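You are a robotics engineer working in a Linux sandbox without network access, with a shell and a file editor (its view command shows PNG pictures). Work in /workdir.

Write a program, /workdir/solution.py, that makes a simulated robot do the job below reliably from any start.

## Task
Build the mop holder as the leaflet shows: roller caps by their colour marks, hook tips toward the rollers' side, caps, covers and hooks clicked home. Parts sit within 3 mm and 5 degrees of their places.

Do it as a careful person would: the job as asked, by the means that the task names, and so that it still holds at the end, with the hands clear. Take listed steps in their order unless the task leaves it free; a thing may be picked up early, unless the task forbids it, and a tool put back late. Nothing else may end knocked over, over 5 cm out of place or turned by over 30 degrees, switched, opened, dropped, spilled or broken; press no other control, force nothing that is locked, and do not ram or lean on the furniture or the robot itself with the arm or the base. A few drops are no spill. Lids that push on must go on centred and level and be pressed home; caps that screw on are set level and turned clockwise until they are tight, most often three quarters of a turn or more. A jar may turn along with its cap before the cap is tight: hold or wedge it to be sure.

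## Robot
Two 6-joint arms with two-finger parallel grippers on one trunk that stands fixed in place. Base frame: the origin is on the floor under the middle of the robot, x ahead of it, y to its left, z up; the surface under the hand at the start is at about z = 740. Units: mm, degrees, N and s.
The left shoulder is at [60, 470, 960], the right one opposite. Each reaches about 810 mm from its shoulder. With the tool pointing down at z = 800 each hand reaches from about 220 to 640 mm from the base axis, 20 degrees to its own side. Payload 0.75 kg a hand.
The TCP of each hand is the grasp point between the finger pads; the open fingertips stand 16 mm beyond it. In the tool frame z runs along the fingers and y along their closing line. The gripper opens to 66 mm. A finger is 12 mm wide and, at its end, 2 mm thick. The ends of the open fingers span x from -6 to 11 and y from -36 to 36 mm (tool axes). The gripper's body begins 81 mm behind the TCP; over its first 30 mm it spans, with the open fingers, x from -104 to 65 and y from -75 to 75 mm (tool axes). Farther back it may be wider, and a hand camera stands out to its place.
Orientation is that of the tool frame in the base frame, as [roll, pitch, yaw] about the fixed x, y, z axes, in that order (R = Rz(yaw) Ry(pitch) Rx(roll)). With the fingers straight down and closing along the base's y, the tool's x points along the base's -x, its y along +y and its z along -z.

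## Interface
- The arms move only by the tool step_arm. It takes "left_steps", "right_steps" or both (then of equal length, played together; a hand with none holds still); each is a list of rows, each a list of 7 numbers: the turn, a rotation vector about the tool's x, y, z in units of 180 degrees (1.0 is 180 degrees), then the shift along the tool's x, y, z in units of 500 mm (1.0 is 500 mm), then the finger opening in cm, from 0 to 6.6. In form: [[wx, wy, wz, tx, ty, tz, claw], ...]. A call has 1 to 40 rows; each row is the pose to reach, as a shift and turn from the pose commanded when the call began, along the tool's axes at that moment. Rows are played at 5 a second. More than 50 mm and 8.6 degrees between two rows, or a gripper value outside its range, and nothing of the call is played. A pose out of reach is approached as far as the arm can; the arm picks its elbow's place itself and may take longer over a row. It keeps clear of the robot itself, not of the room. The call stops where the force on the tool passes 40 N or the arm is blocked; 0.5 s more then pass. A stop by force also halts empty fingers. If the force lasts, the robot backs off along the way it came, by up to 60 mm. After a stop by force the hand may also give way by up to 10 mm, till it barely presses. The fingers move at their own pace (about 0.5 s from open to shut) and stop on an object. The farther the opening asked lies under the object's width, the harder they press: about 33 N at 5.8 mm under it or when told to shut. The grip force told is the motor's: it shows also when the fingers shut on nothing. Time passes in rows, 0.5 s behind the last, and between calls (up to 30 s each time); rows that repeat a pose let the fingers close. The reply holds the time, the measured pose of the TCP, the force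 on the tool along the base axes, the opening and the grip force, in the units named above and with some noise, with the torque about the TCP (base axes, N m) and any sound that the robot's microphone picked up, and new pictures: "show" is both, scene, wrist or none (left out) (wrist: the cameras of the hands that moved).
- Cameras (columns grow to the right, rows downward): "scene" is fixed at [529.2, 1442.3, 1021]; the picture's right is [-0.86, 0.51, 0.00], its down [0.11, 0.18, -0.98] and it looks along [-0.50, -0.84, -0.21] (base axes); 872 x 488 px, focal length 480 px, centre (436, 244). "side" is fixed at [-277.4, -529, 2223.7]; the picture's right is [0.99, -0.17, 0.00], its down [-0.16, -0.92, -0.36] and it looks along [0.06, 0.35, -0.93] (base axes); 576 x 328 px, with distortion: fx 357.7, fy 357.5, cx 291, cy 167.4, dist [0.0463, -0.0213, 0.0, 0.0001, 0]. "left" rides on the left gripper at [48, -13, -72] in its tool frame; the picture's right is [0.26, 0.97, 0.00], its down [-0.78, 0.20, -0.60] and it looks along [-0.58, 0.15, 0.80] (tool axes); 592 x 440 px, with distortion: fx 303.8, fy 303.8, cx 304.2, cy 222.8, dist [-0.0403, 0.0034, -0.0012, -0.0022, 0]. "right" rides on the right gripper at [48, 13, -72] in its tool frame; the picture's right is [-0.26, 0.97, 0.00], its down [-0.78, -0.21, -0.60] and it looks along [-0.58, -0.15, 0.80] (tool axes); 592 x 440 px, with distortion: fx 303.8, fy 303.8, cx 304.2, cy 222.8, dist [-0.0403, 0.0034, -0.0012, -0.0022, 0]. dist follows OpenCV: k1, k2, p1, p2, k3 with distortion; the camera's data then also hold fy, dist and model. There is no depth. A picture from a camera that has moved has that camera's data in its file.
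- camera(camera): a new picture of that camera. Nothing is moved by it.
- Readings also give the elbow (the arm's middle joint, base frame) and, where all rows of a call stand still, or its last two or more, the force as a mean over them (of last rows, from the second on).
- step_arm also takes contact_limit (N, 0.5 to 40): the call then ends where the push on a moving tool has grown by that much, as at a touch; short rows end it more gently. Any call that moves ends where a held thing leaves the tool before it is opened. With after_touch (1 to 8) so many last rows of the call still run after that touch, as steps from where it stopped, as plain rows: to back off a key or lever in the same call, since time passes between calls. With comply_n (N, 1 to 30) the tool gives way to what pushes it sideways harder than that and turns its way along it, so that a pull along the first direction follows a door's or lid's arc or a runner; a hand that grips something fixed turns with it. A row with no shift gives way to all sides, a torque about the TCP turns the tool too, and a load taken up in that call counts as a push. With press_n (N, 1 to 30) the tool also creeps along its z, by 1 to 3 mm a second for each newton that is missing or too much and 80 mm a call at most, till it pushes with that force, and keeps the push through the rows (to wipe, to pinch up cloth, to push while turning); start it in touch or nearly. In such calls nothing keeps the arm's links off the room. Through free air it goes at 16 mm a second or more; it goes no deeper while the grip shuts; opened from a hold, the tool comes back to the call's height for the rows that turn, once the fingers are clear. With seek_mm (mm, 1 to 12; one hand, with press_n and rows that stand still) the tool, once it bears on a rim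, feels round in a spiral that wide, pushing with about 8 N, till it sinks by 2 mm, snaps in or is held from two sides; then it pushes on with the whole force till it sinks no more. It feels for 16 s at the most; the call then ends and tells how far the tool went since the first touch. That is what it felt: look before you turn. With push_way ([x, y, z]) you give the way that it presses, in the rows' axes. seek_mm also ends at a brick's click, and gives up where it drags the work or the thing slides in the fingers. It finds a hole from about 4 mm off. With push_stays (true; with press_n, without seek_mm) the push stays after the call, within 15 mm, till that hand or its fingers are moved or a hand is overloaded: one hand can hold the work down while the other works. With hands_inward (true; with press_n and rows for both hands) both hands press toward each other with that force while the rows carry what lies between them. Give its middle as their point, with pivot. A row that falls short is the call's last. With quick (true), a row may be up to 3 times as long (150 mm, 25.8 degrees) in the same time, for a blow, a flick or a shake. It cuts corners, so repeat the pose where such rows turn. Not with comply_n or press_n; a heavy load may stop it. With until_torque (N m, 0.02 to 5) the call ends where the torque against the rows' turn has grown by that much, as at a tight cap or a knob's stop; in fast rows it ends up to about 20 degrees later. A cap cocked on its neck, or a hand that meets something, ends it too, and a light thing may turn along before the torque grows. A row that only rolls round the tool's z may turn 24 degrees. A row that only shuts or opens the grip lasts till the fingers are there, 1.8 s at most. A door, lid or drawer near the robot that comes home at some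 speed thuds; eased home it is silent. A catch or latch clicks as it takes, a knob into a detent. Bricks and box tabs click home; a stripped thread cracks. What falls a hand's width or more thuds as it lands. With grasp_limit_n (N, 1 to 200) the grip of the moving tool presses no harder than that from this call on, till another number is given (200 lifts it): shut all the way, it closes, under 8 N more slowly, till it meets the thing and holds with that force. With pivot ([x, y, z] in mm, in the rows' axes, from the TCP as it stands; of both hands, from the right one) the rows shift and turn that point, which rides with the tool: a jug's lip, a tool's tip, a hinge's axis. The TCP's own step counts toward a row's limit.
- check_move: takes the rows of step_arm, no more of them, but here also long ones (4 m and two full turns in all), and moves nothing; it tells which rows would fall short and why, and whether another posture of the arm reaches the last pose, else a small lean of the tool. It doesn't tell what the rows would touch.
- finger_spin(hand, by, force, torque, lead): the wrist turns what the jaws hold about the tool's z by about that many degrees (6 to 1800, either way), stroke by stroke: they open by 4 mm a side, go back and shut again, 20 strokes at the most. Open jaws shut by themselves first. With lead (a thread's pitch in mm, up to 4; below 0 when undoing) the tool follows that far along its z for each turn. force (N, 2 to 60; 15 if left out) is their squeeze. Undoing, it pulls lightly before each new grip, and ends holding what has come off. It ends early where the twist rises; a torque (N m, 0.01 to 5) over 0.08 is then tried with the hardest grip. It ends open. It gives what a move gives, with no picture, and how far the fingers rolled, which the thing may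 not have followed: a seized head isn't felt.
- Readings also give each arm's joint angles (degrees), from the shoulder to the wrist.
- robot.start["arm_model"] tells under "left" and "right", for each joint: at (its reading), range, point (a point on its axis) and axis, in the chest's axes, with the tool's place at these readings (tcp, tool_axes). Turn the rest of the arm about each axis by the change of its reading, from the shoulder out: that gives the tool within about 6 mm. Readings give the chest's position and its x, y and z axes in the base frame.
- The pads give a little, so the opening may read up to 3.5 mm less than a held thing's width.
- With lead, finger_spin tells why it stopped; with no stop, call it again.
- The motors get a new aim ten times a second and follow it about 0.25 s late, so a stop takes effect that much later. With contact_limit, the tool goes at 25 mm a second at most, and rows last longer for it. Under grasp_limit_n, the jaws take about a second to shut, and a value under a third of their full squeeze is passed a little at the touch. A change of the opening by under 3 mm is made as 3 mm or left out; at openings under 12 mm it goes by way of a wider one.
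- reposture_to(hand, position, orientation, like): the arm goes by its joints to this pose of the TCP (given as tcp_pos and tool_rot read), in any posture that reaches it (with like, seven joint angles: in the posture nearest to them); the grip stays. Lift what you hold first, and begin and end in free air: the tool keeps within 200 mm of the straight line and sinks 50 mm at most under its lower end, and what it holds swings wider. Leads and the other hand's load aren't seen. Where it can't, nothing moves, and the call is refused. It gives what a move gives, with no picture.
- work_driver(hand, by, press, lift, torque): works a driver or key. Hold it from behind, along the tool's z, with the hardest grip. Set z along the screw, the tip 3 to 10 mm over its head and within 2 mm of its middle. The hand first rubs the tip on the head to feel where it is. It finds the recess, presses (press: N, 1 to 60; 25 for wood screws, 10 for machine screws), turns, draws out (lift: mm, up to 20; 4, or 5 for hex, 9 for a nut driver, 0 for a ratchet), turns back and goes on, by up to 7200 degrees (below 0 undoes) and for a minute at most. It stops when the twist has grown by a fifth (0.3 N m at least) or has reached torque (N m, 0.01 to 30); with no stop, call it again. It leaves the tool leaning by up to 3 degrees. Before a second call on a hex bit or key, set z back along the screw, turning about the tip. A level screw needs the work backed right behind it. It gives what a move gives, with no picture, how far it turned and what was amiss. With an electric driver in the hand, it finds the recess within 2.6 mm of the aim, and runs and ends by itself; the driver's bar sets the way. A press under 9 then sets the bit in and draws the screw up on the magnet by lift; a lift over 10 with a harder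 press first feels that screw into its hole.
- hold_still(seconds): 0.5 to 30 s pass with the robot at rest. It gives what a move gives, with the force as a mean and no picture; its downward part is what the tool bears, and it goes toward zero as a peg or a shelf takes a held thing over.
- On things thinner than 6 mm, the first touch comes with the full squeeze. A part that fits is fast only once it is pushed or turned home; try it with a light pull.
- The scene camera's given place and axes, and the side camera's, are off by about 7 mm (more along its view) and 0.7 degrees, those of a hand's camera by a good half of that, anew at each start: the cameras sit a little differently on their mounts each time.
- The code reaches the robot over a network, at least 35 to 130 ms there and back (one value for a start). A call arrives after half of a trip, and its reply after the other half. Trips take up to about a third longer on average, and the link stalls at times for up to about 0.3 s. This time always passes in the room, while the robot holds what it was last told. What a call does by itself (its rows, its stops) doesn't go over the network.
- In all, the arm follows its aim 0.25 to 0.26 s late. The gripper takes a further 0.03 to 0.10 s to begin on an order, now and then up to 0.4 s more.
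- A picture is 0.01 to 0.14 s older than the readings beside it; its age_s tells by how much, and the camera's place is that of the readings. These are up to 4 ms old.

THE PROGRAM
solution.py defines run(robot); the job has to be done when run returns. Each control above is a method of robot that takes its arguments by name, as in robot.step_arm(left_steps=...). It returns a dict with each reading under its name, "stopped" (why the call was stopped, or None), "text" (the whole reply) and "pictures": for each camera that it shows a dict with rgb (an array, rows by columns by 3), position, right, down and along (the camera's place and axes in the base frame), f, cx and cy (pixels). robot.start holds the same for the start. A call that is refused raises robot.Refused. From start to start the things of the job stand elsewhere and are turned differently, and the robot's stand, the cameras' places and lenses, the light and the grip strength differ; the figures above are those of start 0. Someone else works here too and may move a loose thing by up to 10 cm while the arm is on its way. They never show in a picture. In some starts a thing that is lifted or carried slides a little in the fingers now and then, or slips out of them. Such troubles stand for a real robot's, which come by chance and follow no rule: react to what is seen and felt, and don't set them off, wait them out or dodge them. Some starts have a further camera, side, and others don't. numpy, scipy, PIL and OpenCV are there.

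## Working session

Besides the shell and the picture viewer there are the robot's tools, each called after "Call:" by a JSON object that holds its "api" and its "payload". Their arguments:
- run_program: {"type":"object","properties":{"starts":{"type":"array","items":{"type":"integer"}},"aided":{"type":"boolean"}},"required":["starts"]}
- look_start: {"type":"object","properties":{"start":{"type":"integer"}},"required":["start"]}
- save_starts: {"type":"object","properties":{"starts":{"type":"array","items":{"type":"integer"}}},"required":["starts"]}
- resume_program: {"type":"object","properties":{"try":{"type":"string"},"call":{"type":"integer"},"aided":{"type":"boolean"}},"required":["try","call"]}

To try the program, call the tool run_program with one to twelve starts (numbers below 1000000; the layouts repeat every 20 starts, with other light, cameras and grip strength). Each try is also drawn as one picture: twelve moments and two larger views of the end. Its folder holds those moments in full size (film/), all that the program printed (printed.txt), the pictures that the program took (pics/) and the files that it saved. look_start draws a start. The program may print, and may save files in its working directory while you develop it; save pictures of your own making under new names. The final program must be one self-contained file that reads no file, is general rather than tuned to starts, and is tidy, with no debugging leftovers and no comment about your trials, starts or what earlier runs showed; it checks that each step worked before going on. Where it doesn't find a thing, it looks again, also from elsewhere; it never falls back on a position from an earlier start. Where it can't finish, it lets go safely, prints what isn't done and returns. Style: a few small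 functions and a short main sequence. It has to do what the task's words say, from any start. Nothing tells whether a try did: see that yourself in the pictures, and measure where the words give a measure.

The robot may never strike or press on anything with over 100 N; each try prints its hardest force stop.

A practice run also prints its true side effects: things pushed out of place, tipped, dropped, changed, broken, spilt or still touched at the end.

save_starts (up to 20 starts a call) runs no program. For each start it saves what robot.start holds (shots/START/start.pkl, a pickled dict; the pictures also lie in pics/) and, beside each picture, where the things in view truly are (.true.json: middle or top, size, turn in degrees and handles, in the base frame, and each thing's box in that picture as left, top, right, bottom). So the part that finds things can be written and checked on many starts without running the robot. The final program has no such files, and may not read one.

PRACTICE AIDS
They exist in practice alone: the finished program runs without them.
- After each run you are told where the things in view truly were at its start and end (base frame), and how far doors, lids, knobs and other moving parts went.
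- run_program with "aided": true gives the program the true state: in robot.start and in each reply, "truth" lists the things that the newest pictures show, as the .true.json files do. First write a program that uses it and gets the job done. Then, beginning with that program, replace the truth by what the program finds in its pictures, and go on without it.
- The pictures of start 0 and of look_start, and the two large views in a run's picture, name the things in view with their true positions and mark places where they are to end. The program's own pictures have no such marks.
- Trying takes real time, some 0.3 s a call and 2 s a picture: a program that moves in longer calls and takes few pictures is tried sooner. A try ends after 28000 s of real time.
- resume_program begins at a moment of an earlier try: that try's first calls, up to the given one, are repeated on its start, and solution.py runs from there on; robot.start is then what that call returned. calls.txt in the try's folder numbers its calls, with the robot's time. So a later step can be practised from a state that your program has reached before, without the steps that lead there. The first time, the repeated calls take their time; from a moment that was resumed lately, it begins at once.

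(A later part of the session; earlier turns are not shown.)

View /workdir/v/a.png

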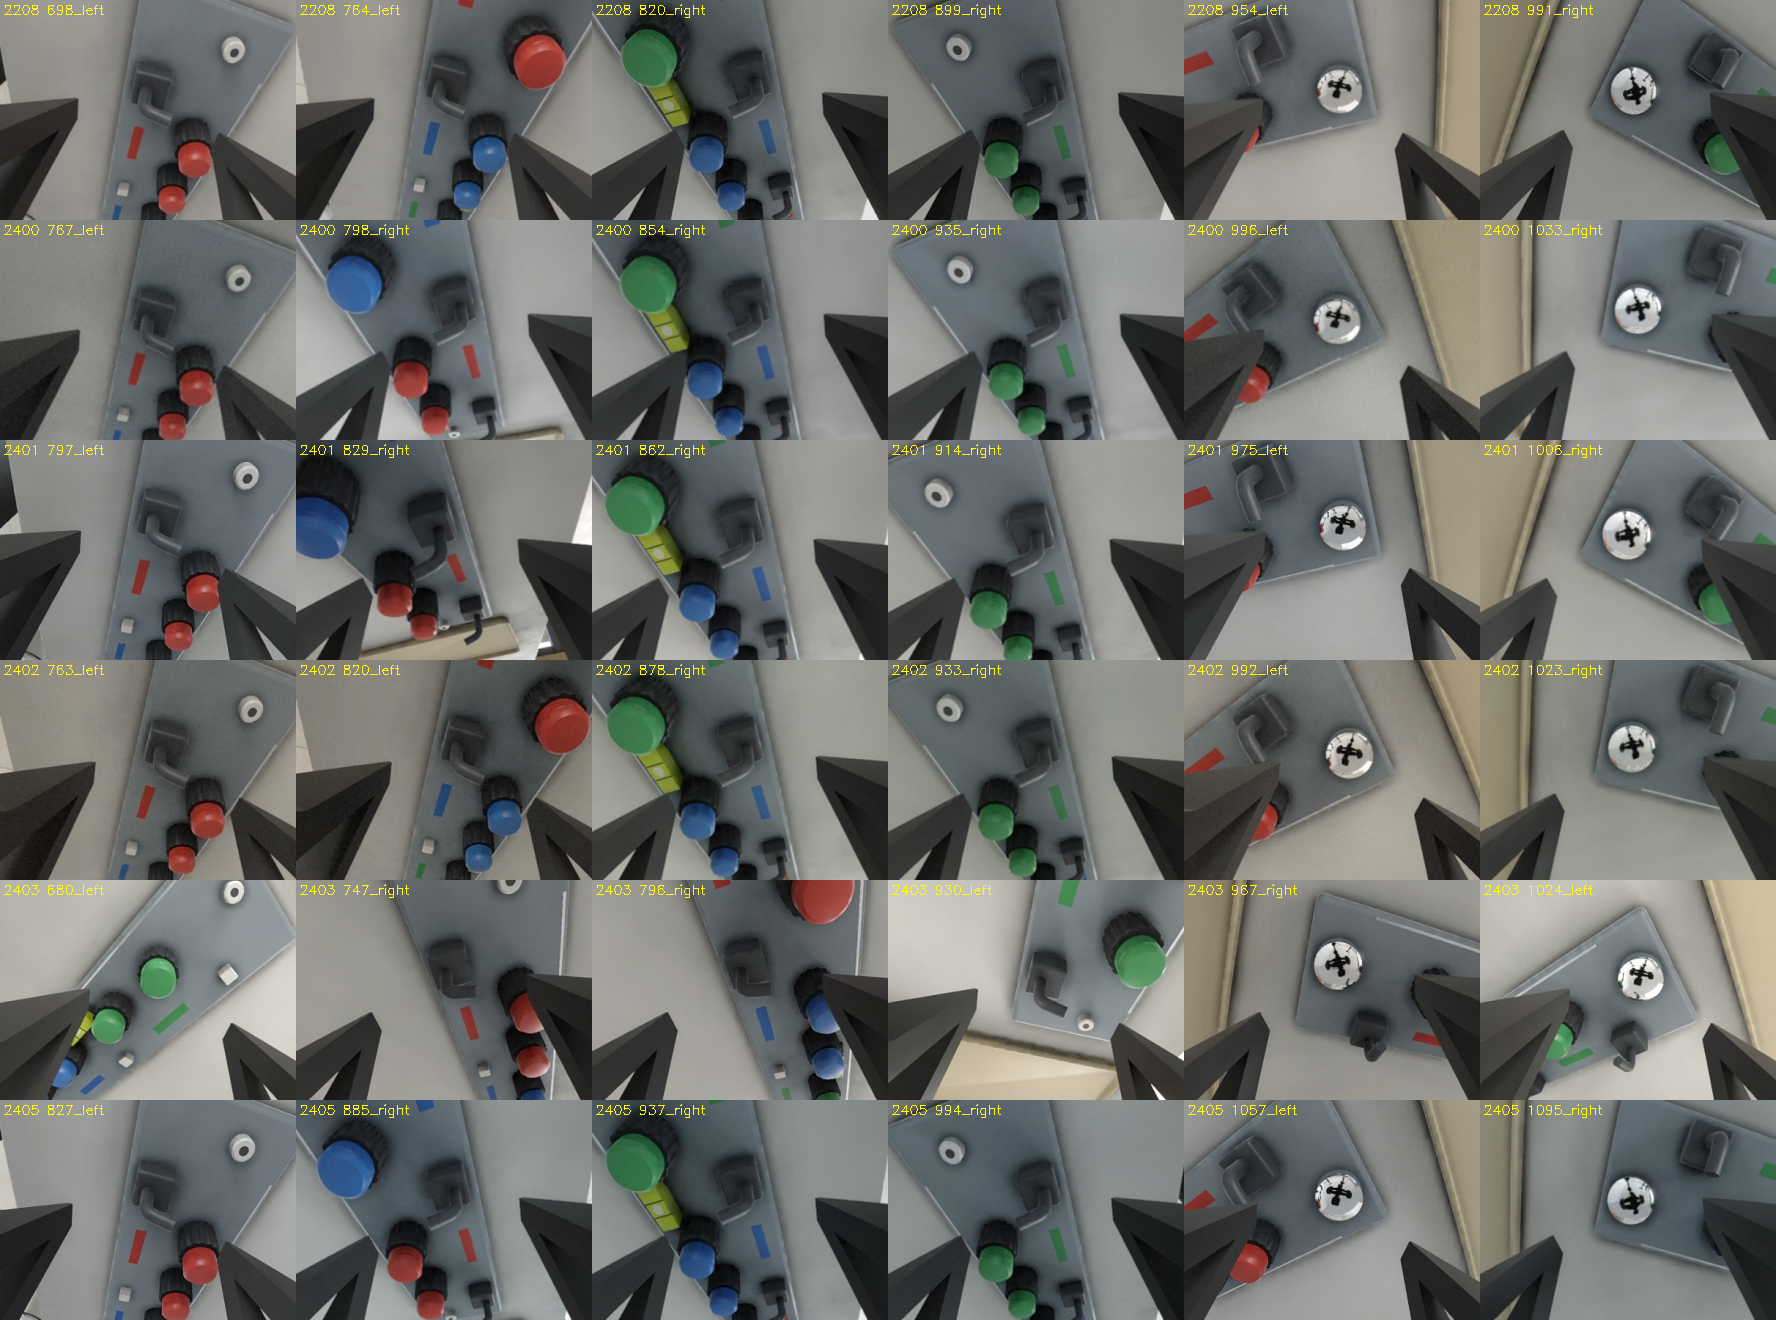

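View /workdir/v/b.png

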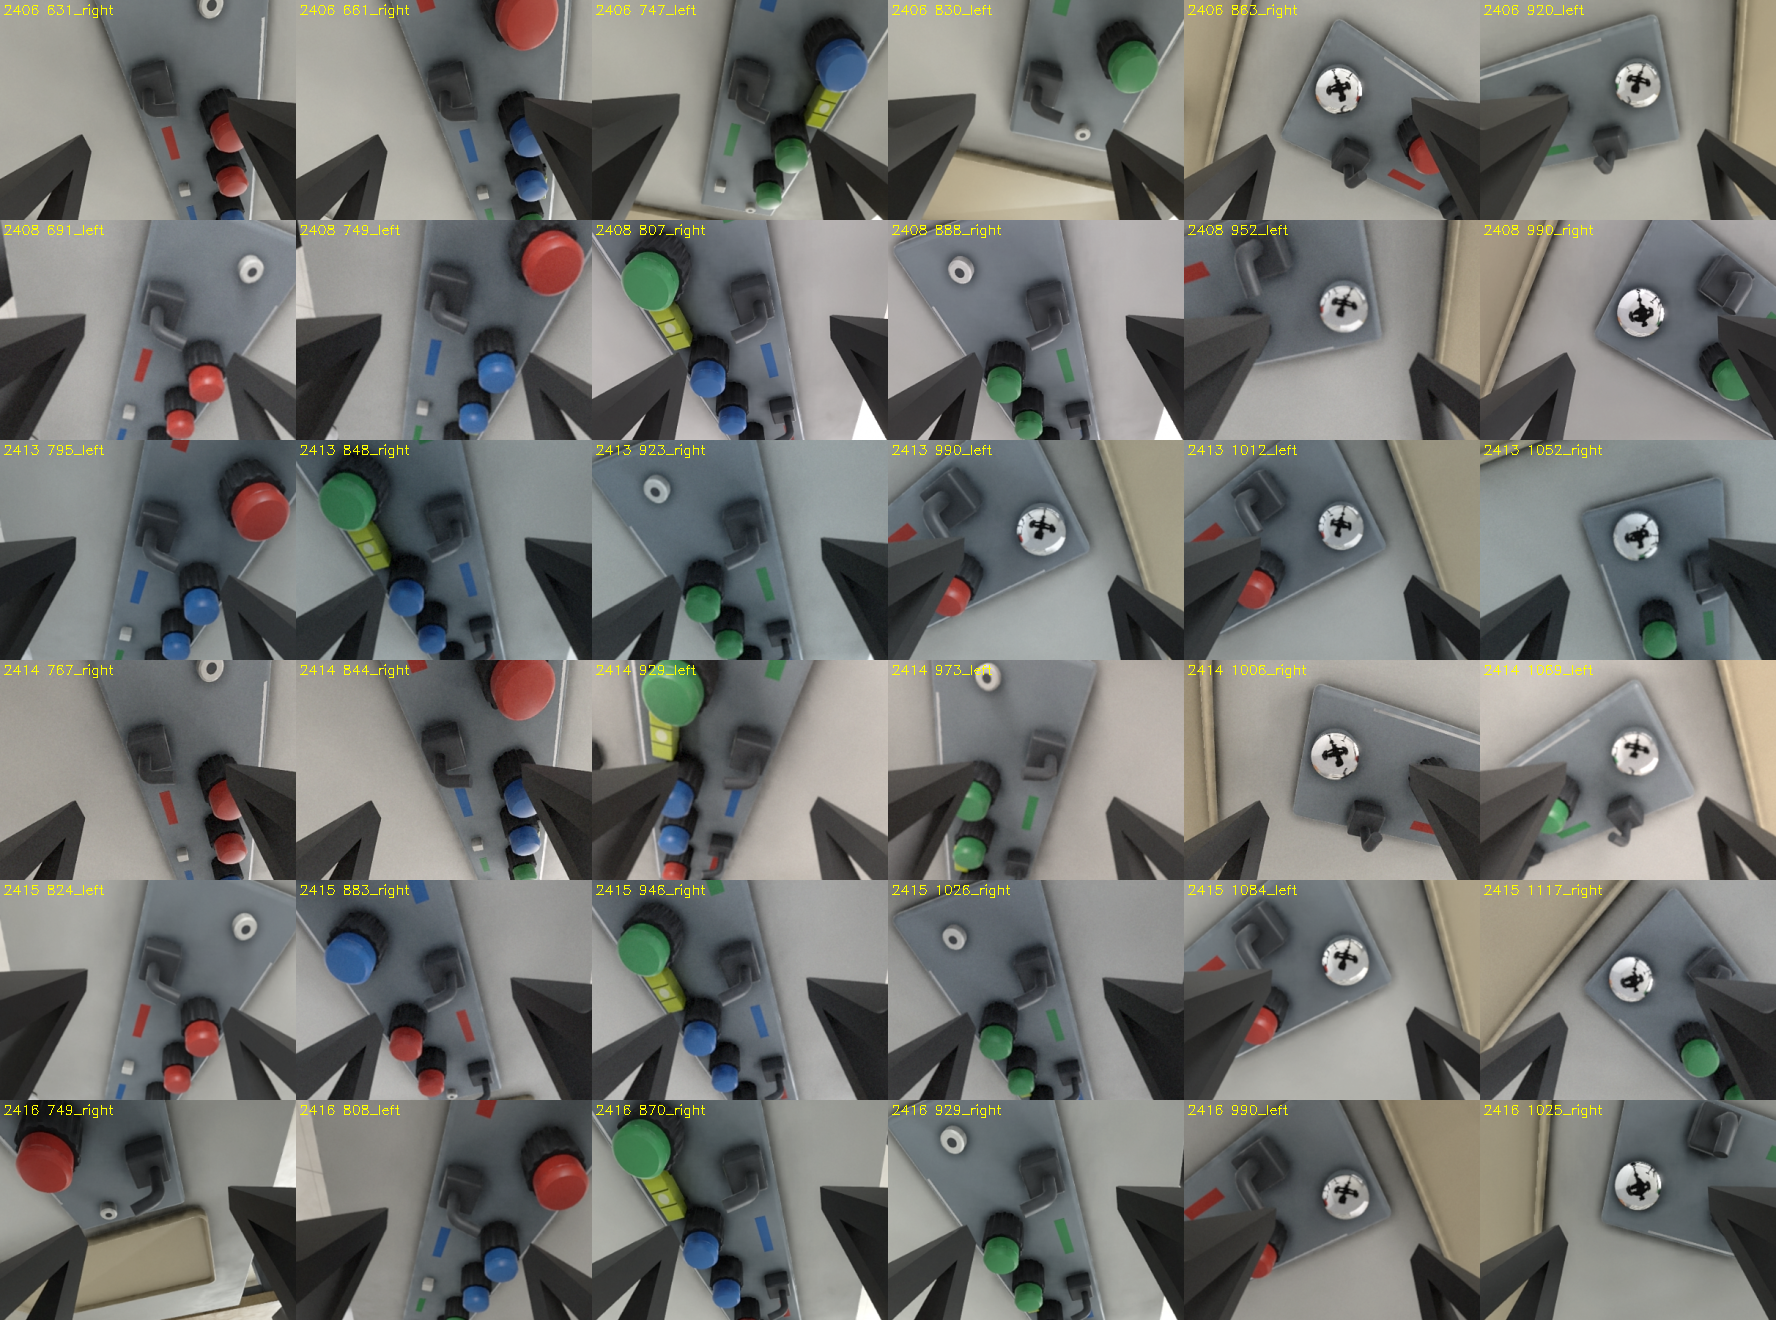

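```bash
cd /workdir && cat /tmp/seq.py; ls runs/059_start2403/pics | sort -n | awk -F_ '$1>=796 && $1<=935' | tr '\n' ' '; for d in runs/059_*; do echo -n "$d "; grep -c . $d/calls.txt; done; head -c 600 runs/059_start2403/calls.txt
```

```text
import sys, glob, os, cv2, numpy as np
ims=[]
for a in sys.argv[2:]:
    if 'start' in a: d='runs/'+a; continue
    lo,hi=map(int,(a.split('-')+[a])[:2])
    for f in sorted(glob.glob(d+'/pics/*.png'), key=lambda f:int(os.path.basename(f).split('_')[0])):
        if lo<=int(os.path.basename(f).split('_')[0])<=hi and ('left' in f or 'right' in f):
            im=cv2.resize((255*(cv2.imread(f)/255.)**.8).astype(np.uint8),(296,220),interpolation=cv2.INTER_AREA)
            cv2.putText(im,d[-4:]+' '+os.path.basename(f)[:-4],(3,14),0,.45,(0,255,255),1); ims.append(im)
ims+=[ims[0]*0]*(-len(ims)%6)
cv2.imwrite(sys.argv[1],np.vstack([np.hstack(ims[k:k+6]) for k in range(0,len(ims),6)]))
796_right.json 796_right.png 798_right.json 798_right.png 806_right.json 806_right.png 817_right.json 817_right.png 820_right.json 820_right.png 830_right.json 830_right.png 846_right.json 846_right.png 849_left.json 849_left.png 851_left.json 851_left.png 853_left.json 853_left.png 855_left.json 855_left.png 857_left.json 857_left.png 859_left.json 859_left.png 861_left.json 861_left.png 863_left.json 863_left.png 866_right.json 866_right.png 868_right.json 868_right.png 870_right.json 870_right.png 872_right.json 872_right.png 874_right.json 874_right.png 883_right.json 883_right.png 893_right.json 893_right.png 897_left.json 897_left.png 907_left.json 907_left.png 930_left.json 930_left.png 933_right.json 933_right.png runs/059_start2208 933
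runs/059_start2400 974
runs/059_start2401 949
runs/059_start2402 965
runs/059_start2403 967
runs/059_start2405 1036
runs/059_start2406 865
runs/059_start2408 934
runs/059_start2413 994
runs/059_start2414 1012
runs/059_start2415 1058
runs/059_start2416 969
1 0.8 s reposture_to
2 1.7 s reposture_to
3 1.8 s camera
4 4.3 s step_arm
5 6.2 s step_arm
6 6.3 s camera
7 8.6 s step_arm
8 8.7 s camera
9 12.0 s step_arm
10 12.2 s camera
11 15.2 s step_arm
12 15.4 s camera
13 15.6 s camera
14 16.4 s step_arm
15 18.9 s step_arm
16 22.5 s step_arm
17 22.6 s camera
18 24.4 s step_arm
19 24.5 s camera
20 27.8 s step_arm
21 27.9 s camera
22 31.1 s step_arm
23 31.2 s camera
24 32.1 s step_arm
25 35.4 s step_arm
26 35.5 s camera
27 38.8 s step_arm
28 41.5 s step_arm
29 41.6 s camera
30 45.6 s step_arm
31 45.7 s camera
32 47.8 s step_arm
33 48.6 s step_arm
34 49.6 
```

```bash
cd /workdir && python3 /tmp/seq.py v/a.png 059_start2403 798-935 1026-1030
```

```text
(no output)
```

View /workdir/v/a.png

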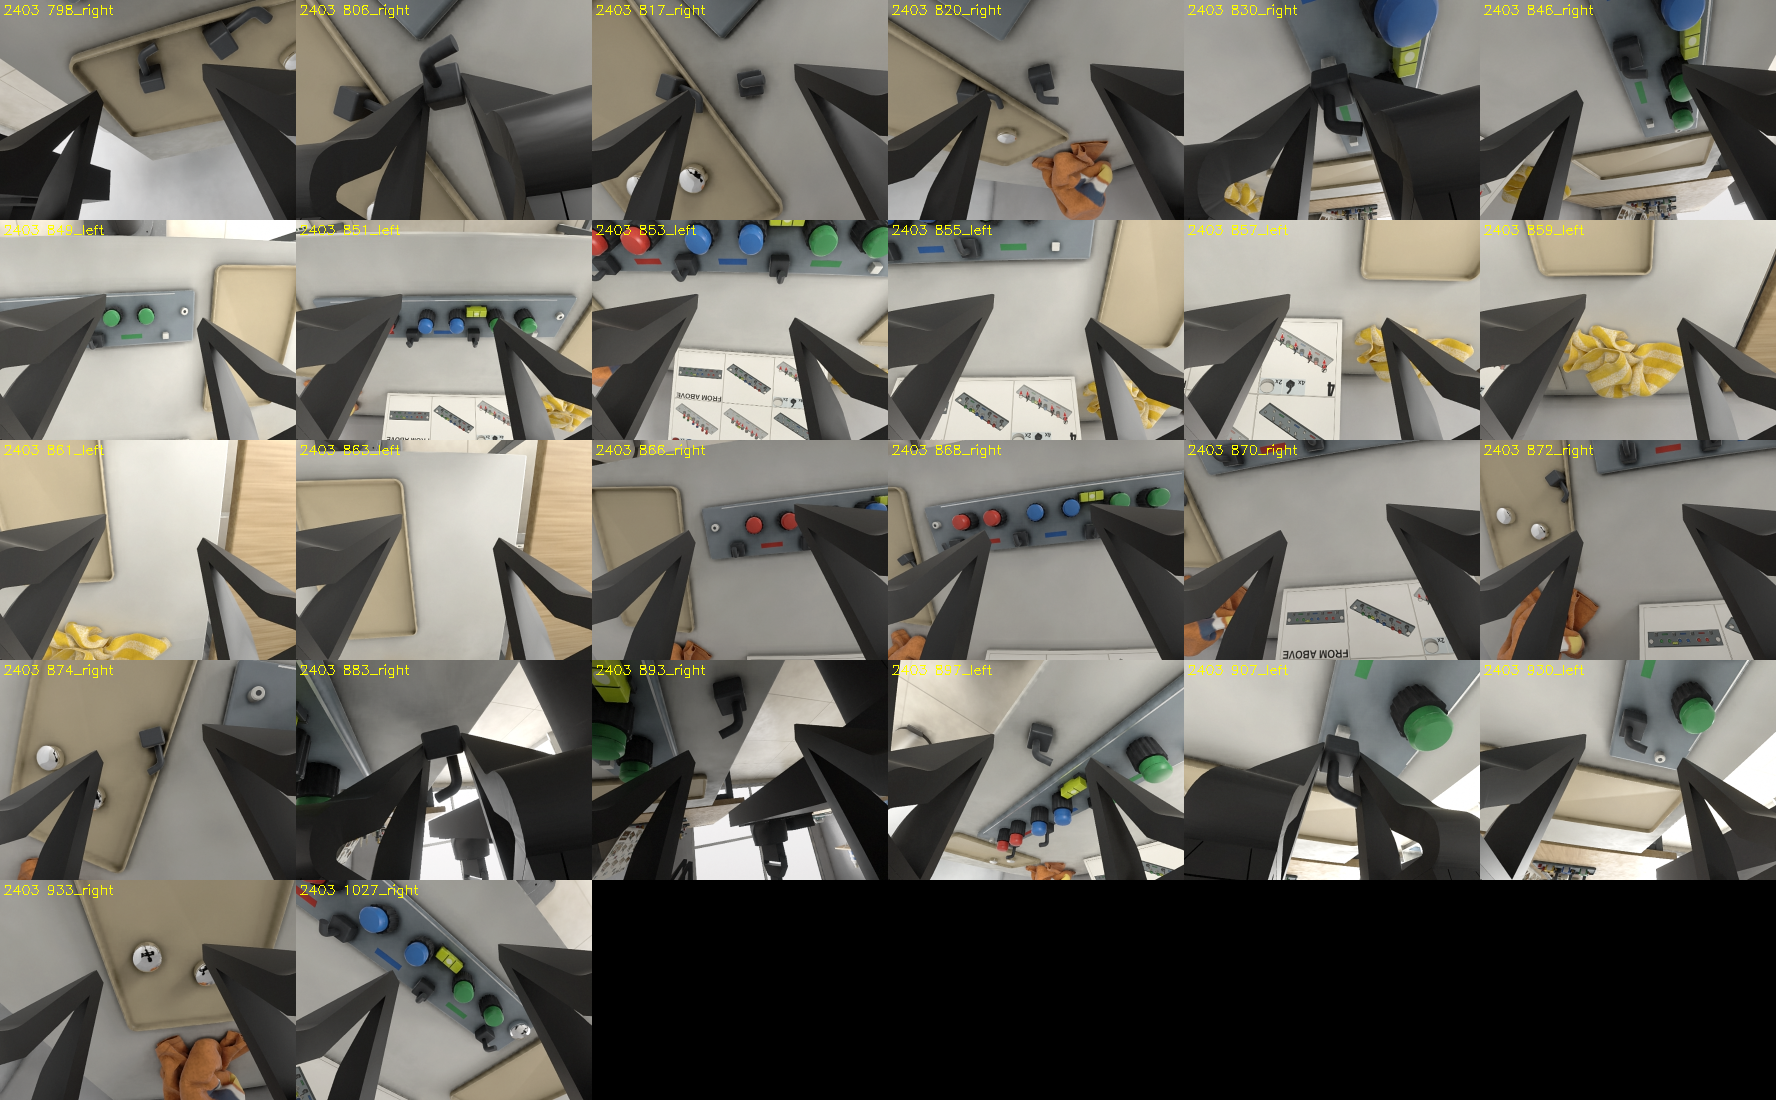

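Call:
{"api": "run_program", "payload": {"starts": [2504,2507,2509,2510,2511,2512,2517,2518,2519,2523,2534,2541]}}

```text
start 2504: the program ran to its end; ended at 1257 s after 985 calls; force stops 0; side effects: none; picture: runs/060_start2504/film.png
truly, at the start (base frame, mm): mop holder plate middle [553.0, -15.0, 763.0], turned 89.0 degrees; rubber roller middle [362.0, 371.0, 756.0], turned 172.0 degrees; rubber roller middle [380.0, 322.0, 756.0], turned 95.0 degrees; rubber roller middle [385.0, 272.0, 756.0], turned 95.0 degrees; rubber roller middle [436.0, 377.0, 756.0], turned 95.0 degrees; rubber roller middle [452.0, 328.0, 756.0], turned 57.0 degrees; rubber roller middle [445.0, 278.0, 756.0], turned 95.0 degrees; spirit level middle [376.0, -481.0, 747.0], turned -19.0 degrees; red roller cap middle [575.0, 390.0, 752.0], turned 95.0 degrees; red roller cap middle [515.0, 384.0, 752.0], turned 95.0 degrees; blue roller cap middle [626.0, 325.0, 752.0], turned -54.0 degrees; blue roller cap middle [524.0, 285.0, 752.0], turned 95.0 degrees; green roller cap middle [580.0, 340.0, 752.0], turned 95.0 degrees; green roller cap middle [542.0, 334.0, 752.0], turned 162.0 degrees; cloth hook middle [396.0, -335.0, 766.0], turned -84.0 degrees; cloth hook middle [396.0, -415.0, 766.0], turned -100.0 degrees
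truly, at the end (base frame, mm): mop holder plate middle [429.0, -24.0, 763.0], turned 91.0 degrees; rubber roller middle [414.0, 66.0, 764.0], turned 114.0 degrees; rubber roller middle [413.0, 116.0, 764.0], turned 66.0 degrees; rubber roller middle [418.0, -50.0, 764.0], turned -41.0 degrees; rubber roller middle [416.0, 0.0, 764.0], turned 6.0 degrees; rubber roller middle [419.0, -114.0, 764.0], turned -1.0 degrees; rubber roller middle [421.0, -164.0, 764.0], turned 43.0 degrees; spirit level middle [404.0, 32.0, 759.0], turned -89.0 degrees; red roller cap middle [420.0, -164.0, 784.0], turned 6.0 degrees; red roller cap middle [419.0, -114.0, 784.0], turned 37.0 degrees; blue roller cap middle [417.0, -49.0, 784.0], turned -113.0 degrees; blue roller cap middle [416.0, 1.0, 784.0], turned 66.0 degrees; green roller cap middle [413.0, 115.0, 784.0], turned 66.0 degrees; green roller cap middle [414.0, 66.0, 784.0], turned 133.0 degrees; cloth hook middle [460.0, -196.0, 774.0], turned 90.0 degrees; cloth hook middle [457.0, -81.0, 774.0], turned 90.0 degrees

start 2507: the program ran to its end; ended at 1285 s after 967 calls; force stops 0; side effects: none; picture: runs/060_start2507/film.png
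truly, at the start (base frame, mm): mop holder plate middle [573.0, 14.0, 763.0], turned -105.0 degrees; rubber roller middle [375.0, 429.0, 756.0], turned 90.0 degrees; rubber roller middle [375.0, 379.0, 756.0], turned 90.0 degrees; rubber roller middle [366.0, 276.0, 752.0], turned 57.0 degrees; rubber roller middle [435.0, 429.0, 756.0], turned 90.0 degrees; rubber roller middle [435.0, 379.0, 756.0], turned 90.0 degrees; rubber roller middle [441.0, 337.0, 756.0], turned 176.0 degrees; spirit level middle [600.0, -275.0, 751.0], turned 15.0 degrees; red roller cap middle [568.0, 450.0, 752.0], turned 179.0 degrees; red roller cap middle [515.0, 429.0, 752.0], turned 90.0 degrees; blue roller cap middle [610.0, 329.0, 752.0], turned 118.0 degrees; blue roller cap middle [499.0, 339.0, 752.0], turned -100.0 degrees; green roller cap middle [617.0, 385.0, 752.0], turned 97.0 degrees; green roller cap middle [515.0, 379.0, 752.0], turned 90.0 degrees; cloth hook middle [415.0, -321.0, 755.0], turned 141.0 degrees; cloth hook middle [378.0, -392.0, 755.0], turned -174.0 degrees
truly, at the end (base frame, mm): mop holder plate middle [419.0, 28.0, 763.0], turned -89.0 degrees; rubber roller middle [428.0, 168.0, 764.0], turned 61.0 degrees; red roller cap middle [428.0, 168.0, 784.0], turned 46.0 degrees; cloth hook middle [389.0, 200.0, 774.0], turned -88.0 degrees; cloth hook middle [396.0, -145.0, 774.0], turned -89.0 degrees; cloth hook middle [391.0, 85.0, 774.0], turned -89.0 degrees; cloth hook middle [394.0, -30.0, 774.0], turned -89.0 degrees; screw cover middle [427.0, 233.0, 759.0], turned 164.0 degrees; screw cover middle [436.0, -177.0, 759.0], turned 24.0 degrees; roller tray middle [485.0, 378.0, 746.0], turned -90.0 degrees; hook tray middle [501.0,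 -323.0, 746.0], turned -90.0 degrees

start 2509: the program ran to its end; ended at 1258 s after 980 calls; force stops 0; side effects: none; picture: runs/060_start2509/film.png
truly, at the start (base frame, mm): mop holder plate middle [533.0, -81.0, 763.0], turned -97.0 degrees; rubber roller middle [325.0, 337.0, 756.0], turned 91.0 degrees; rubber roller middle [326.0, 287.0, 756.0], turned 91.0 degrees; rubber roller middle [326.0, 237.0, 756.0], turned 91.0 degrees; rubber roller middle [394.0, 331.0, 756.0], turned -169.0 degrees; rubber roller middle [388.0, 270.0, 756.0], turned -18.0 degrees; rubber roller middle [361.0, 174.0, 752.0], turned -14.0 degrees; spirit level middle [529.0, -464.0, 751.0], turned 63.0 degrees; red roller cap middle [525.0, 339.0, 752.0], turned 91.0 degrees; red roller cap middle [465.0, 338.0, 752.0], turned 91.0 degrees; blue roller cap middle [569.0, 255.0, 752.0], turned 135.0 degrees; blue roller cap middle [494.0, 185.0, 748.0], turned 54.0 degrees; green roller cap middle [526.0, 289.0, 752.0], turned 91.0 degrees; green roller cap middle [466.0, 288.0, 752.0], turned 91.0 degrees; cloth hook middle [369.0, -389.0, 755.0], turned 39.0 degrees; cloth hook middle [352.0, -535.0, 751.0], turned -168.0 degrees
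truly, at the end (base frame, mm): mop holder plate middle [379.0, -72.0, 763.0], turned -90.0 degrees; rubber roller middle [393.0, -212.0, 764.0], turned 16.0 degrees; rubber roller middle [392.0, -162.0, 764.0], turned 45.0 degrees; rubber roller middle [392.0, -97.0, 764.0], turned -45.0 degrees; rubber roller middle [391.0, 68.0, 764.0], turned 155.0 degrees; rubber roller middle [391.0, -47.0, 764.0], turned -107.0 degrees; rubber roller middle [391.0, 18.0, 764.0], turned -14.0 degrees; spirit level middle [404.0, -130.0, 759.0], turned 90.0 degrees; red roller cap middle [391.0, 68.0, 784.0], turned 61.0 degrees; blue roller cap middle [391.0, -47.0, 784.0], turned 76.0 degrees; blue roller cap middle [392.0, -97.0, 784.0], turned -35.0 degrees; green roller cap middle [392.0, -162.0, 784.0], turned 31.0 degrees; green roller cap middle [392.0, -212.0, 784.0], turned 33.0 degrees; cloth hook middle [352.0, 100.0, 774.0], turned -89.0 degrees; cloth hook middle [354.0, -245.0, 774.0], turned -91.0 degrees; cloth hook middle [353.0, -130.0, 774.0], turned -90.0 degrees

start 2510: the program ran to its end; ended at 1297 s after 994 calls; force stops 0; side effects: none; picture: runs/060_start2510/film.png
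truly, at the start (base frame, mm): mop holder plate middle [550.0, -15.0, 763.0], turned 78.0 degrees; rubber roller middle [409.0, 386.0, 756.0], turned 91.0 degrees; rubber roller middle [409.0, 336.0, 756.0], turned 91.0 degrees; rubber roller middle [410.0, 286.0, 756.0], turned 91.0 degrees; rubber roller middle [469.0, 387.0, 756.0], turned 91.0 degrees; rubber roller middle [469.0, 337.0, 756.0], turned 91.0 degrees; rubber roller middle [470.0, 287.0, 756.0], turned 91.0 degrees; spirit level middle [382.0, -369.0, 751.0], turned 142.0 degrees; red roller cap middle [593.0, 392.0, 752.0], turned -112.0 degrees; red roller cap middle [528.0, 408.0, 752.0], turned 72.0 degrees; blue roller cap middle [632.0, 277.0, 752.0], turned -40.0 degrees; blue roller cap middle [573.0, 288.0, 752.0], turned -14.0 degrees; green roller cap middle [609.0, 339.0, 752.0], turned 91.0 degrees; green roller cap middle [531.0, 329.0, 752.0], turned 137.0 degrees; cloth hook middle [446.0, -320.0, 755.0], turned -56.0 degrees; cloth hook middle [373.0, -427.0, 755.0], turned 107.0 degrees
truly, at the end (base frame, mm): mop holder plate middle [445.0, -14.0, 763.0], turned 89.0 degrees; rubber roller middle [434.0, 76.0, 764.0], turned 46.0 degrees; rubber roller middle [435.0, 127.0, 764.0], turned 61.0 degrees; rubber roller middle [434.0, 11.0, 764.0], turned 135.0 degrees; rubber roller middle [433.0, -39.0, 764.0], turned 136.0 degrees; rubber roller middle [431.0, -153.0, 764.0], turned 31.0 degrees; rubber roller middle [432.0, -104.0, 764.0], turned 45.0 degrees; spirit level middle [421.0, 44.0, 759.0], turned 89.0 degrees; red roller cap middle [431.0, -154.0, 784.0], turned -157.0 degrees; red roller cap middle [432.0, -104.0, 784.0], turned -94.0 degrees; blue roller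 cap middle [433.0, -39.0, 784.0], turned -55.0 degrees; blue roller cap middle [434.0, 11.0, 784.0], turned -30.0 degrees; green roller cap middle [434.0, 76.0, 784.0], turned 60.0 degrees; green roller cap middle [435.0, 126.0, 784.0], turned 107.0 degrees; cloth hook middle [473.0, 43.0, 774.0], turned 90.0 degrees; cloth hook middle [471.0, -72.0, 774.0], turned 88.0 degrees

start 2511: the program ran to its end; ended at 1151 s after 921 calls; force stops 0; side effects: none; picture: runs/060_start2511/film.png
truly, at the start (base frame, mm): mop holder plate middle [435.0, -35.0, 763.0], turned -84.0 degrees; rubber roller middle [302.0, 397.0, 756.0], turned -26.0 degrees; rubber roller middle [313.0, 335.0, 756.0], turned 92.0 degrees; rubber roller middle [344.0, 273.0, 756.0], turned 117.0 degrees; rubber roller middle [404.0, 388.0, 756.0], turned -24.0 degrees; rubber roller middle [373.0, 337.0, 756.0], turned 92.0 degrees; rubber roller middle [405.0, 284.0, 756.0], turned -175.0 degrees; spirit level middle [384.0, -309.0, 751.0], turned -20.0 degrees; red roller cap middle [512.0, 391.0, 752.0], turned 92.0 degrees; red roller cap middle [452.0, 389.0, 752.0], turned 92.0 degrees; blue roller cap middle [497.0, 243.0, 748.0], turned -38.0 degrees; blue roller cap middle [455.0, 289.0, 752.0], turned 92.0 degrees; green roller cap middle [513.0, 341.0, 752.0], turned 92.0 degrees; green roller cap middle [453.0, 339.0, 752.0], turned 92.0 degrees; cloth hook middle [296.0, -335.0, 766.0], turned -84.0 degrees; cloth hook middle [296.0, -415.0, 766.0], turned -100.0 degrees
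truly, at the end (base frame, mm): mop holder plate middle [368.0, -18.0, 763.0], turned -90.0 degrees; rubber roller middle [380.0, -159.0, 764.0], turned 63.0 degrees; rubber roller middle [380.0, -109.0, 764.0], turned 32.0 degrees; rubber roller middle [380.0, 7.0, 764.0], turned 164.0 degrees; rubber roller middle [380.0, -44.0, 764.0], turned 21.0 degrees; rubber roller middle [380.0, 122.0, 764.0], turned 78.0 degrees; rubber roller middle [380.0, 71.0, 764.0], turned 156.0 degrees; spirit level middle [392.0, -76.0, 759.0], turned 90.0 degrees; red roller cap middle [380.0, 72.0, 784.0], turned 48.0 degrees; red roller cap middle [380.0, 122.0, 784.0], turned 62.0 degrees; blue roller cap middle [380.0, -43.0, 784.0], turned 172.0 degrees; blue roller cap middle [380.0, 7.0, 784.0], turned 62.0 degrees; green roller cap middle [380.0, -108.0, 784.0], turned 108.0 degrees; green roller cap middle [380.0, -158.0, 784.0], turned 17.0 degrees; cloth hook middle [341.0, 154.0, 774.0], turned -89.0 degrees; cloth hook middle [341.0, 39.0, 774.0], turned -91.0 degrees

start 2512: the program ran to its end; ended at 1194 s after 885 calls; force stops 0; side effects: none; picture: runs/060_start2512/film.png
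truly, at the start (base frame, mm): mop holder plate middle [474.0, 8.0, 763.0], turned -99.0 degrees; rubber roller middle [270.0, 449.0, 756.0], turned -174.0 degrees; rubber roller middle [287.0, 388.0, 756.0], turned 91.0 degrees; rubber roller middle [310.0, 324.0, 756.0], turned -35.0 degrees; rubber roller middle [346.0, 438.0, 756.0], turned 91.0 degrees; rubber roller middle [347.0, 388.0, 756.0], turned 91.0 degrees; rubber roller middle [380.0, 334.0, 756.0], turned 155.0 degrees; spirit level middle [351.0, -431.0, 747.0], turned -129.0 degrees; red roller cap middle [486.0, 440.0, 752.0], turned 91.0 degrees; red roller cap middle [444.0, 413.0, 752.0], turned -41.0 degrees; blue roller cap middle [528.0, 336.0, 752.0], turned 163.0 degrees; blue roller cap middle [448.0, 333.0, 752.0], turned 151.0 degrees; green roller cap middle [526.0, 383.0, 752.0], turned 23.0 degrees; green roller cap middle [396.0, 387.0, 752.0], turned 118.0 degrees; cloth hook middle [308.0, -261.0, 755.0], turned -5.0 degrees; cloth hook middle [301.0, -348.0, 755.0], turned -172.0 degrees
truly, at the end (base frame, mm): mop holder plate middle [369.0, 40.0, 763.0], turned -89.0 degrees; rubber roller middle [384.0, -99.0, 764.0], turned -98.0 degrees; rubber roller middle [381.0, 15.0, 764.0], turned -161.0 degrees; rubber roller middle [383.0, -49.0, 764.0], turned 162.0 degrees; rubber roller middle [378.0, 131.0, 764.0], turned 48.0 degrees; rubber roller middle [377.0, 181.0, 764.0], turned 63.0 degrees; rubber roller middle [379.0, 66.0, 764.0], turned 172.0 degrees; red roller cap middle [377.0, 181.0, 784.0], turned 48.0 degrees; red roller cap middle [378.0, 131.0, 784.0], turned -84.0 degrees; blue roller cap middle [380.0, 66.0, 784.0], turned 120.0 degrees; blue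 roller cap middle [381.0, 16.0, 784.0], turned 153.0 degrees; green roller cap middle [383.0, -49.0, 784.0], turned -80.0 degrees; green roller cap middle [384.0, -99.0, 784.0], turned -46.0 degrees; cloth hook middle [343.0, -18.0, 774.0], turned -90.0 degrees; cloth hook middle [346.0, -133.0, 774.0], turned -90.0 degrees; cloth hook middle [337.0, 212.0, 774.0], turned -88.0 degrees

start 2517: the program ran to its end; ended at 1356 s after 1020 calls; force stops 0; side effects: none; picture: runs/060_start2517/film.png
truly, at the start (base frame, mm): mop holder plate middle [595.0, -73.0, 763.0], turned -90.0 degrees; rubber roller middle [391.0, 332.0, 756.0], turned 89.0 degrees; rubber roller middle [391.0, 282.0, 756.0], turned 89.0 degrees; rubber roller middle [390.0, 232.0, 756.0], turned 89.0 degrees; rubber roller middle [451.0, 331.0, 756.0], turned 89.0 degrees; rubber roller middle [451.0, 281.0, 756.0], turned 89.0 degrees; rubber roller middle [450.0, 231.0, 756.0], turned 89.0 degrees; spirit level middle [605.0, -425.0, 751.0], turned -78.0 degrees; red roller cap middle [633.0, 304.0, 752.0], turned 180.0 degrees; red roller cap middle [499.0, 322.0, 752.0], turned -70.0 degrees; blue roller cap middle [629.0, 251.0, 752.0], turned 0.0 degrees; blue roller cap middle [508.0, 177.0, 748.0], turned -124.0 degrees; green roller cap middle [591.0, 280.0, 752.0], turned 89.0 degrees; green roller cap middle [531.0, 280.0, 752.0], turned 89.0 degrees; cloth hook middle [396.0, -385.0, 766.0], turned -84.0 degrees; cloth hook middle [396.0, -465.0, 766.0], turned -100.0 degrees
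truly, at the end (base frame, mm): mop holder plate middle [431.0, -72.0, 763.0], turned -89.0 degrees; rubber roller middle [445.0, -212.0, 764.0], turned 16.0 degrees; rubber roller middle [444.0, -97.0, 764.0], turned 76.0 degrees; rubber roller middle [444.0, -162.0, 764.0], turned 46.0 degrees; rubber roller middle [443.0, -47.0, 764.0], turned -44.0 degrees; rubber roller middle [442.0, 18.0, 764.0], turned 31.0 degrees; rubber roller middle [441.0, 68.0, 764.0], turned 3.0 degrees; spirit level middle [456.0, -129.0, 759.0], turned 91.0 degrees; red roller cap middle [442.0, 18.0, 784.0], turned 151.0 degrees; red roller cap middle [441.0, 68.0, 784.0], turned -99.0 degrees; blue roller cap middle [443.0, -47.0, 784.0], turned -58.0 degrees; blue roller cap middle [443.0, -97.0, 784.0], turned -108.0 degrees; green roller cap middle [445.0, -212.0, 784.0], turned 17.0 degrees; green roller cap middle [444.0, -162.0, 784.0], turned 30.0 degrees; cloth hook middle [403.0, -15.0, 774.0], turned -90.0 degrees; cloth hook middle [402.0, 100.0, 774.0], turned -88.0 degrees

start 2518: the program ran to its end; ended at 1233 s after 986 calls; force stops 0; side effects: none; picture: runs/060_start2518/film.png
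truly, at the start (base frame, mm): mop holder plate middle [542.0, -34.0, 763.0], turned -94.0 degrees; rubber roller middle [333.0, 389.0, 756.0], turned 89.0 degrees; rubber roller middle [332.0, 339.0, 756.0], turned 89.0 degrees; rubber roller middle [336.0, 297.0, 756.0], turned 172.0 degrees; rubber roller middle [393.0, 388.0, 756.0], turned 89.0 degrees; rubber roller middle [392.0, 338.0, 756.0], turned 89.0 degrees; rubber roller middle [391.0, 288.0, 756.0], turned 89.0 degrees; spirit level middle [526.0, -414.0, 751.0], turned 81.0 degrees; red roller cap middle [571.0, 405.0, 752.0], turned -88.0 degrees; red roller cap middle [437.0, 404.0, 752.0], turned -23.0 degrees; blue roller cap middle [534.0, 265.0, 752.0], turned -154.0 degrees; blue roller cap middle [481.0, 236.0, 748.0], turned 28.0 degrees; green roller cap middle [576.0, 337.0, 752.0], turned -48.0 degrees; green roller cap middle [444.0, 328.0, 752.0], turned -14.0 degrees; cloth hook middle [353.0, -356.0, 755.0], turned -8.0 degrees; cloth hook middle [386.0, -403.0, 755.0], turned 39.0 degrees
truly, at the end (base frame, mm): mop holder plate middle [373.0, -8.0, 763.0], turned -89.0 degrees; rubber roller middle [388.0, -148.0, 764.0], turned 16.0 degrees; rubber roller middle [383.0, 133.0, 764.0], turned 76.0 degrees; rubber roller middle [388.0, -98.0, 764.0], turned 128.0 degrees; rubber roller middle [385.0, -32.0, 764.0], turned 135.0 degrees; rubber roller middle [385.0, 17.0, 764.0], turned 106.0 degrees; rubber roller middle [384.0, 83.0, 764.0], turned 60.0 degrees; spirit level middle [399.0, -65.0, 759.0], turned 91.0 degrees; red roller cap middle [384.0, 83.0, 784.0], turned 123.0 degrees; red roller cap middle [383.0, 133.0, 784.0], turned 24.0 degrees; blue roller cap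 middle [385.0, 18.0, 784.0], turned -122.0 degrees; blue roller cap middle [386.0, -32.0, 784.0], turned 59.0 degrees; green roller cap middle [388.0, -147.0, 784.0], turned -123.0 degrees; green roller cap middle [387.0, -97.0, 784.0], turned 48.0 degrees; cloth hook middle [350.0, -181.0, 774.0], turned -90.0 degrees; cloth hook middle [346.0, 49.0, 774.0], turned -89.0 degrees

start 2519: the program ran to its end; ended at 1454 s after 1100 calls; force stops 0; side effects: none; picture: runs/060_start2519/film.png
truly, at the start (base frame, mm): mop holder plate middle [507.0, -28.0, 763.0], turned -87.0 degrees; rubber roller middle [290.0, 375.0, 756.0], turned 90.0 degrees; rubber roller middle [290.0, 325.0, 756.0], turned 90.0 degrees; rubber roller middle [290.0, 275.0, 756.0], turned 90.0 degrees; rubber roller middle [350.0, 375.0, 756.0], turned 90.0 degrees; rubber roller middle [350.0, 325.0, 756.0], turned 90.0 degrees; rubber roller middle [327.0, 224.0, 752.0], turned -85.0 degrees; spirit level middle [345.0, -444.0, 751.0], turned 159.0 degrees; red roller cap middle [514.0, 365.0, 752.0], turned -136.0 degrees; red roller cap middle [440.0, 396.0, 752.0], turned -25.0 degrees; blue roller cap middle [521.0, 259.0, 752.0], turned 93.0 degrees; blue roller cap middle [430.0, 275.0, 752.0], turned 90.0 degrees; green roller cap middle [531.0, 312.0, 752.0], turned -157.0 degrees; green roller cap middle [403.0, 331.0, 752.0], turned 21.0 degrees; cloth hook middle [286.0, -303.0, 755.0], turned 19.0 degrees; cloth hook middle [296.0, -415.0, 766.0], turned -100.0 degrees
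truly, at the end (base frame, mm): mop holder plate middle [369.0, -24.0, 763.0], turned -89.0 degrees; rubber roller middle [382.0, -114.0, 764.0], turned 30.0 degrees; rubber roller middle [383.0, -164.0, 764.0], turned 16.0 degrees; rubber roller middle [381.0, 66.0, 764.0], turned 75.0 degrees; rubber roller middle [382.0, -49.0, 764.0], turned 166.0 degrees; rubber roller middle [380.0, 116.0, 764.0], turned 75.0 degrees; rubber roller middle [382.0, 1.0, 764.0], turned -40.0 degrees; spirit level middle [393.0, -81.0, 759.0], turned -89.0 degrees; red roller cap middle [380.0, 116.0, 784.0], turned -165.0 degrees; red roller cap middle [381.0, 66.0, 784.0], turned -172.0 degrees; blue roller cap middle [381.0, 1.0, 784.0], turned 110.0 degrees; blue roller cap middle [382.0, -49.0, 784.0], turned -59.0 degrees; green roller cap middle [382.0, -114.0, 784.0], turned -36.0 degrees; cloth hook middle [343.0, -82.0, 774.0], turned -91.0 degrees; cloth hook middle [341.0, 148.0, 774.0], turned -91.0 degrees; cloth hook middle [344.0, -197.0, 774.0], turned -91.0 degrees

start 2523: the program ran to its end; ended at 1336 s after 990 calls; force stops 0; side effects: none; picture: runs/060_start2523/film.png
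truly, at the start (base frame, mm): mop holder plate middle [491.0, -85.0, 763.0], turned 65.0 degrees; rubber roller middle [333.0, 314.0, 756.0], turned 91.0 degrees; rubber roller middle [334.0, 264.0, 756.0], turned 91.0 degrees; rubber roller middle [312.0, 208.0, 756.0], turned 156.0 degrees; rubber roller middle [421.0, 321.0, 756.0], turned 64.0 degrees; rubber roller middle [394.0, 264.0, 756.0], turned 91.0 degrees; rubber roller middle [429.0, 213.0, 756.0], turned -13.0 degrees; spirit level middle [539.0, -507.0, 751.0], turned 179.0 degrees; red roller cap middle [575.0, 329.0, 752.0], turned 44.0 degrees; red roller cap middle [501.0, 327.0, 752.0], turned -108.0 degrees; blue roller cap middle [573.0, 217.0, 752.0], turned 85.0 degrees; blue roller cap middle [474.0, 215.0, 752.0], turned 91.0 degrees; green roller cap middle [562.0, 264.0, 752.0], turned -114.0 degrees; green roller cap middle [474.0, 265.0, 752.0], turned 91.0 degrees; cloth hook middle [372.0, -371.0, 755.0], turned 81.0 degrees; cloth hook middle [380.0, -472.0, 755.0], turned -18.0 degrees
truly, at the end (base frame, mm): mop holder plate middle [376.0, -73.0, 763.0], turned 92.0 degrees; rubber roller middle [360.0, 66.0, 764.0], turned 77.0 degrees; rubber roller middle [361.0, 16.0, 764.0], turned 47.0 degrees; rubber roller middle [363.0, -49.0, 764.0], turned 79.0 degrees; rubber roller middle [364.0, -99.0, 764.0], turned -70.0 degrees; rubber roller middle [367.0, -164.0, 764.0], turned 46.0 degrees; rubber roller middle [368.0, -213.0, 764.0], turned -72.0 degrees; spirit level middle [351.0, -17.0, 759.0], turned -88.0 degrees; red roller cap middle [367.0, -164.0, 784.0], turned -15.0 degrees; red roller cap middle [368.0, -214.0, 784.0], turned -60.0 degrees; blue roller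 cap middle [365.0, -99.0, 784.0], turned 12.0 degrees; blue roller cap middle [363.0, -49.0, 784.0], turned 18.0 degrees; green roller cap middle [360.0, 66.0, 784.0], turned 173.0 degrees; green roller cap middle [361.0, 16.0, 784.0], turned 62.0 degrees; cloth hook middle [408.0, -245.0, 774.0], turned 90.0 degrees; cloth hook middle [405.0, -130.0, 774.0], turned 90.0 degrees

start 2534: the program ran to its end; ended at 1171 s after 929 calls; force stops 0; side effects: none; picture: runs/060_start2534/film.png
truly, at the start (base frame, mm): mop holder plate middle [505.0, -24.0, 763.0], turned 51.0 degrees; rubber roller middle [388.0, 390.0, 756.0], turned 90.0 degrees; rubber roller middle [387.0, 340.0, 756.0], turned 90.0 degrees; rubber roller middle [387.0, 290.0, 756.0], turned 90.0 degrees; rubber roller middle [448.0, 390.0, 756.0], turned 90.0 degrees; rubber roller middle [447.0, 340.0, 756.0], turned 90.0 degrees; rubber roller middle [427.0, 225.0, 752.0], turned -39.0 degrees; spirit level middle [595.0, -348.0, 751.0], turned 22.0 degrees; red roller cap middle [600.0, 404.0, 752.0], turned -60.0 degrees; red roller cap middle [530.0, 409.0, 752.0], turned 57.0 degrees; blue roller cap middle [605.0, 269.0, 752.0], turned 68.0 degrees; blue roller cap middle [513.0, 293.0, 752.0], turned -143.0 degrees; green roller cap middle [587.0, 338.0, 752.0], turned 90.0 degrees; green roller cap middle [527.0, 339.0, 752.0], turned 90.0 degrees; cloth hook middle [416.0, -357.0, 755.0], turned -55.0 degrees; cloth hook middle [398.0, -413.0, 755.0], turned 144.0 degrees
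truly, at the end (base frame, mm): mop holder plate middle [430.0, -15.0, 763.0], turned 89.0 degrees; rubber roller middle [419.0, 125.0, 764.0], turned 60.0 degrees; rubber roller middle [418.0, 10.0, 764.0], turned 0.0 degrees; rubber roller middle [419.0, 75.0, 764.0], turned 45.0 degrees; rubber roller middle [417.0, -155.0, 764.0], turned 30.0 degrees; rubber roller middle [417.0, -105.0, 764.0], turned 30.0 degrees; rubber roller middle [417.0, -40.0, 764.0], turned -9.0 degrees; spirit level middle [406.0, 42.0, 759.0], turned 89.0 degrees; red roller cap middle [417.0, -155.0, 784.0], turned -45.0 degrees; red roller cap middle [417.0, -105.0, 784.0], turned -108.0 degrees; blue roller cap middle [418.0, 10.0, 784.0], turned 98.0 degrees; blue roller cap middle [418.0, -40.0, 784.0], turned 127.0 degrees; green roller cap middle [419.0, 125.0, 784.0], turned 59.0 degrees; green roller cap middle [419.0, 75.0, 784.0], turned 59.0 degrees; cloth hook middle [457.0, 42.0, 774.0], turned 90.0 degrees; cloth hook middle [458.0, 157.0, 774.0], turned 89.0 degrees

start 2541: the program ran to its end; ended at 1132 s after 902 calls; force stops 0; side effects: none; picture: runs/060_start2541/film.png
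truly, at the start (base frame, mm): mop holder plate middle [548.0, 15.0, 763.0], turned -100.0 degrees; rubber roller middle [319.0, 407.0, 756.0], turned 63.0 degrees; rubber roller middle [340.0, 350.0, 756.0], turned 97.0 degrees; rubber roller middle [346.0, 301.0, 756.0], turned 97.0 degrees; rubber roller middle [422.0, 408.0, 756.0], turned 103.0 degrees; rubber roller middle [400.0, 358.0, 756.0], turned 97.0 degrees; rubber roller middle [406.0, 308.0, 756.0], turned 97.0 degrees; spirit level middle [535.0, -268.0, 751.0], turned -19.0 degrees; red roller cap middle [533.0, 424.0, 752.0], turned 97.0 degrees; red roller cap middle [473.0, 417.0, 752.0], turned 97.0 degrees; blue roller cap middle [511.0, 330.0, 752.0], turned -149.0 degrees; blue roller cap middle [466.0, 306.0, 752.0], turned 162.0 degrees; green roller cap middle [566.0, 383.0, 752.0], turned -136.0 degrees; green roller cap middle [481.0, 381.0, 752.0], turned -160.0 degrees; cloth hook middle [330.0, -292.0, 766.0], turned -82.0 degrees; cloth hook middle [333.0, -372.0, 766.0], turned -98.0 degrees
truly, at the end (base frame, mm): mop holder plate middle [383.0, 17.0, 763.0], turned -90.0 degrees; rubber roller middle [395.0, -123.0, 764.0], turned 94.0 degrees; rubber roller middle [395.0, 107.0, 764.0], turned 67.0 degrees; rubber roller middle [395.0, -73.0, 764.0], turned -66.0 degrees; rubber roller middle [395.0, -8.0, 764.0], turned -16.0 degrees; rubber roller middle [395.0, 157.0, 764.0], turned 68.0 degrees; rubber roller middle [395.0, 42.0, 764.0], turned 67.0 degrees; spirit level middle [407.0, -40.0, 759.0], turned 90.0 degrees; red roller cap middle [395.0, 157.0, 784.0], turned 53.0 degrees; red roller cap middle [395.0, 107.0, 784.0], turned 54.0 degrees; blue roller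 cap middle [395.0, 42.0, 784.0], turned -179.0 degrees; blue roller cap middle [395.0, -8.0, 784.0], turned 119.0 degrees; green roller cap middle [395.0, -73.0, 784.0], turned 122.0 degrees; green roller cap middle [395.0, -123.0, 784.0], turned 141.0 degrees; cloth hook middle [357.0, 190.0, 774.0], turned -89.0 degrees; cloth hook middle [356.0, -155.0, 774.0], turned -91.0 degrees
```

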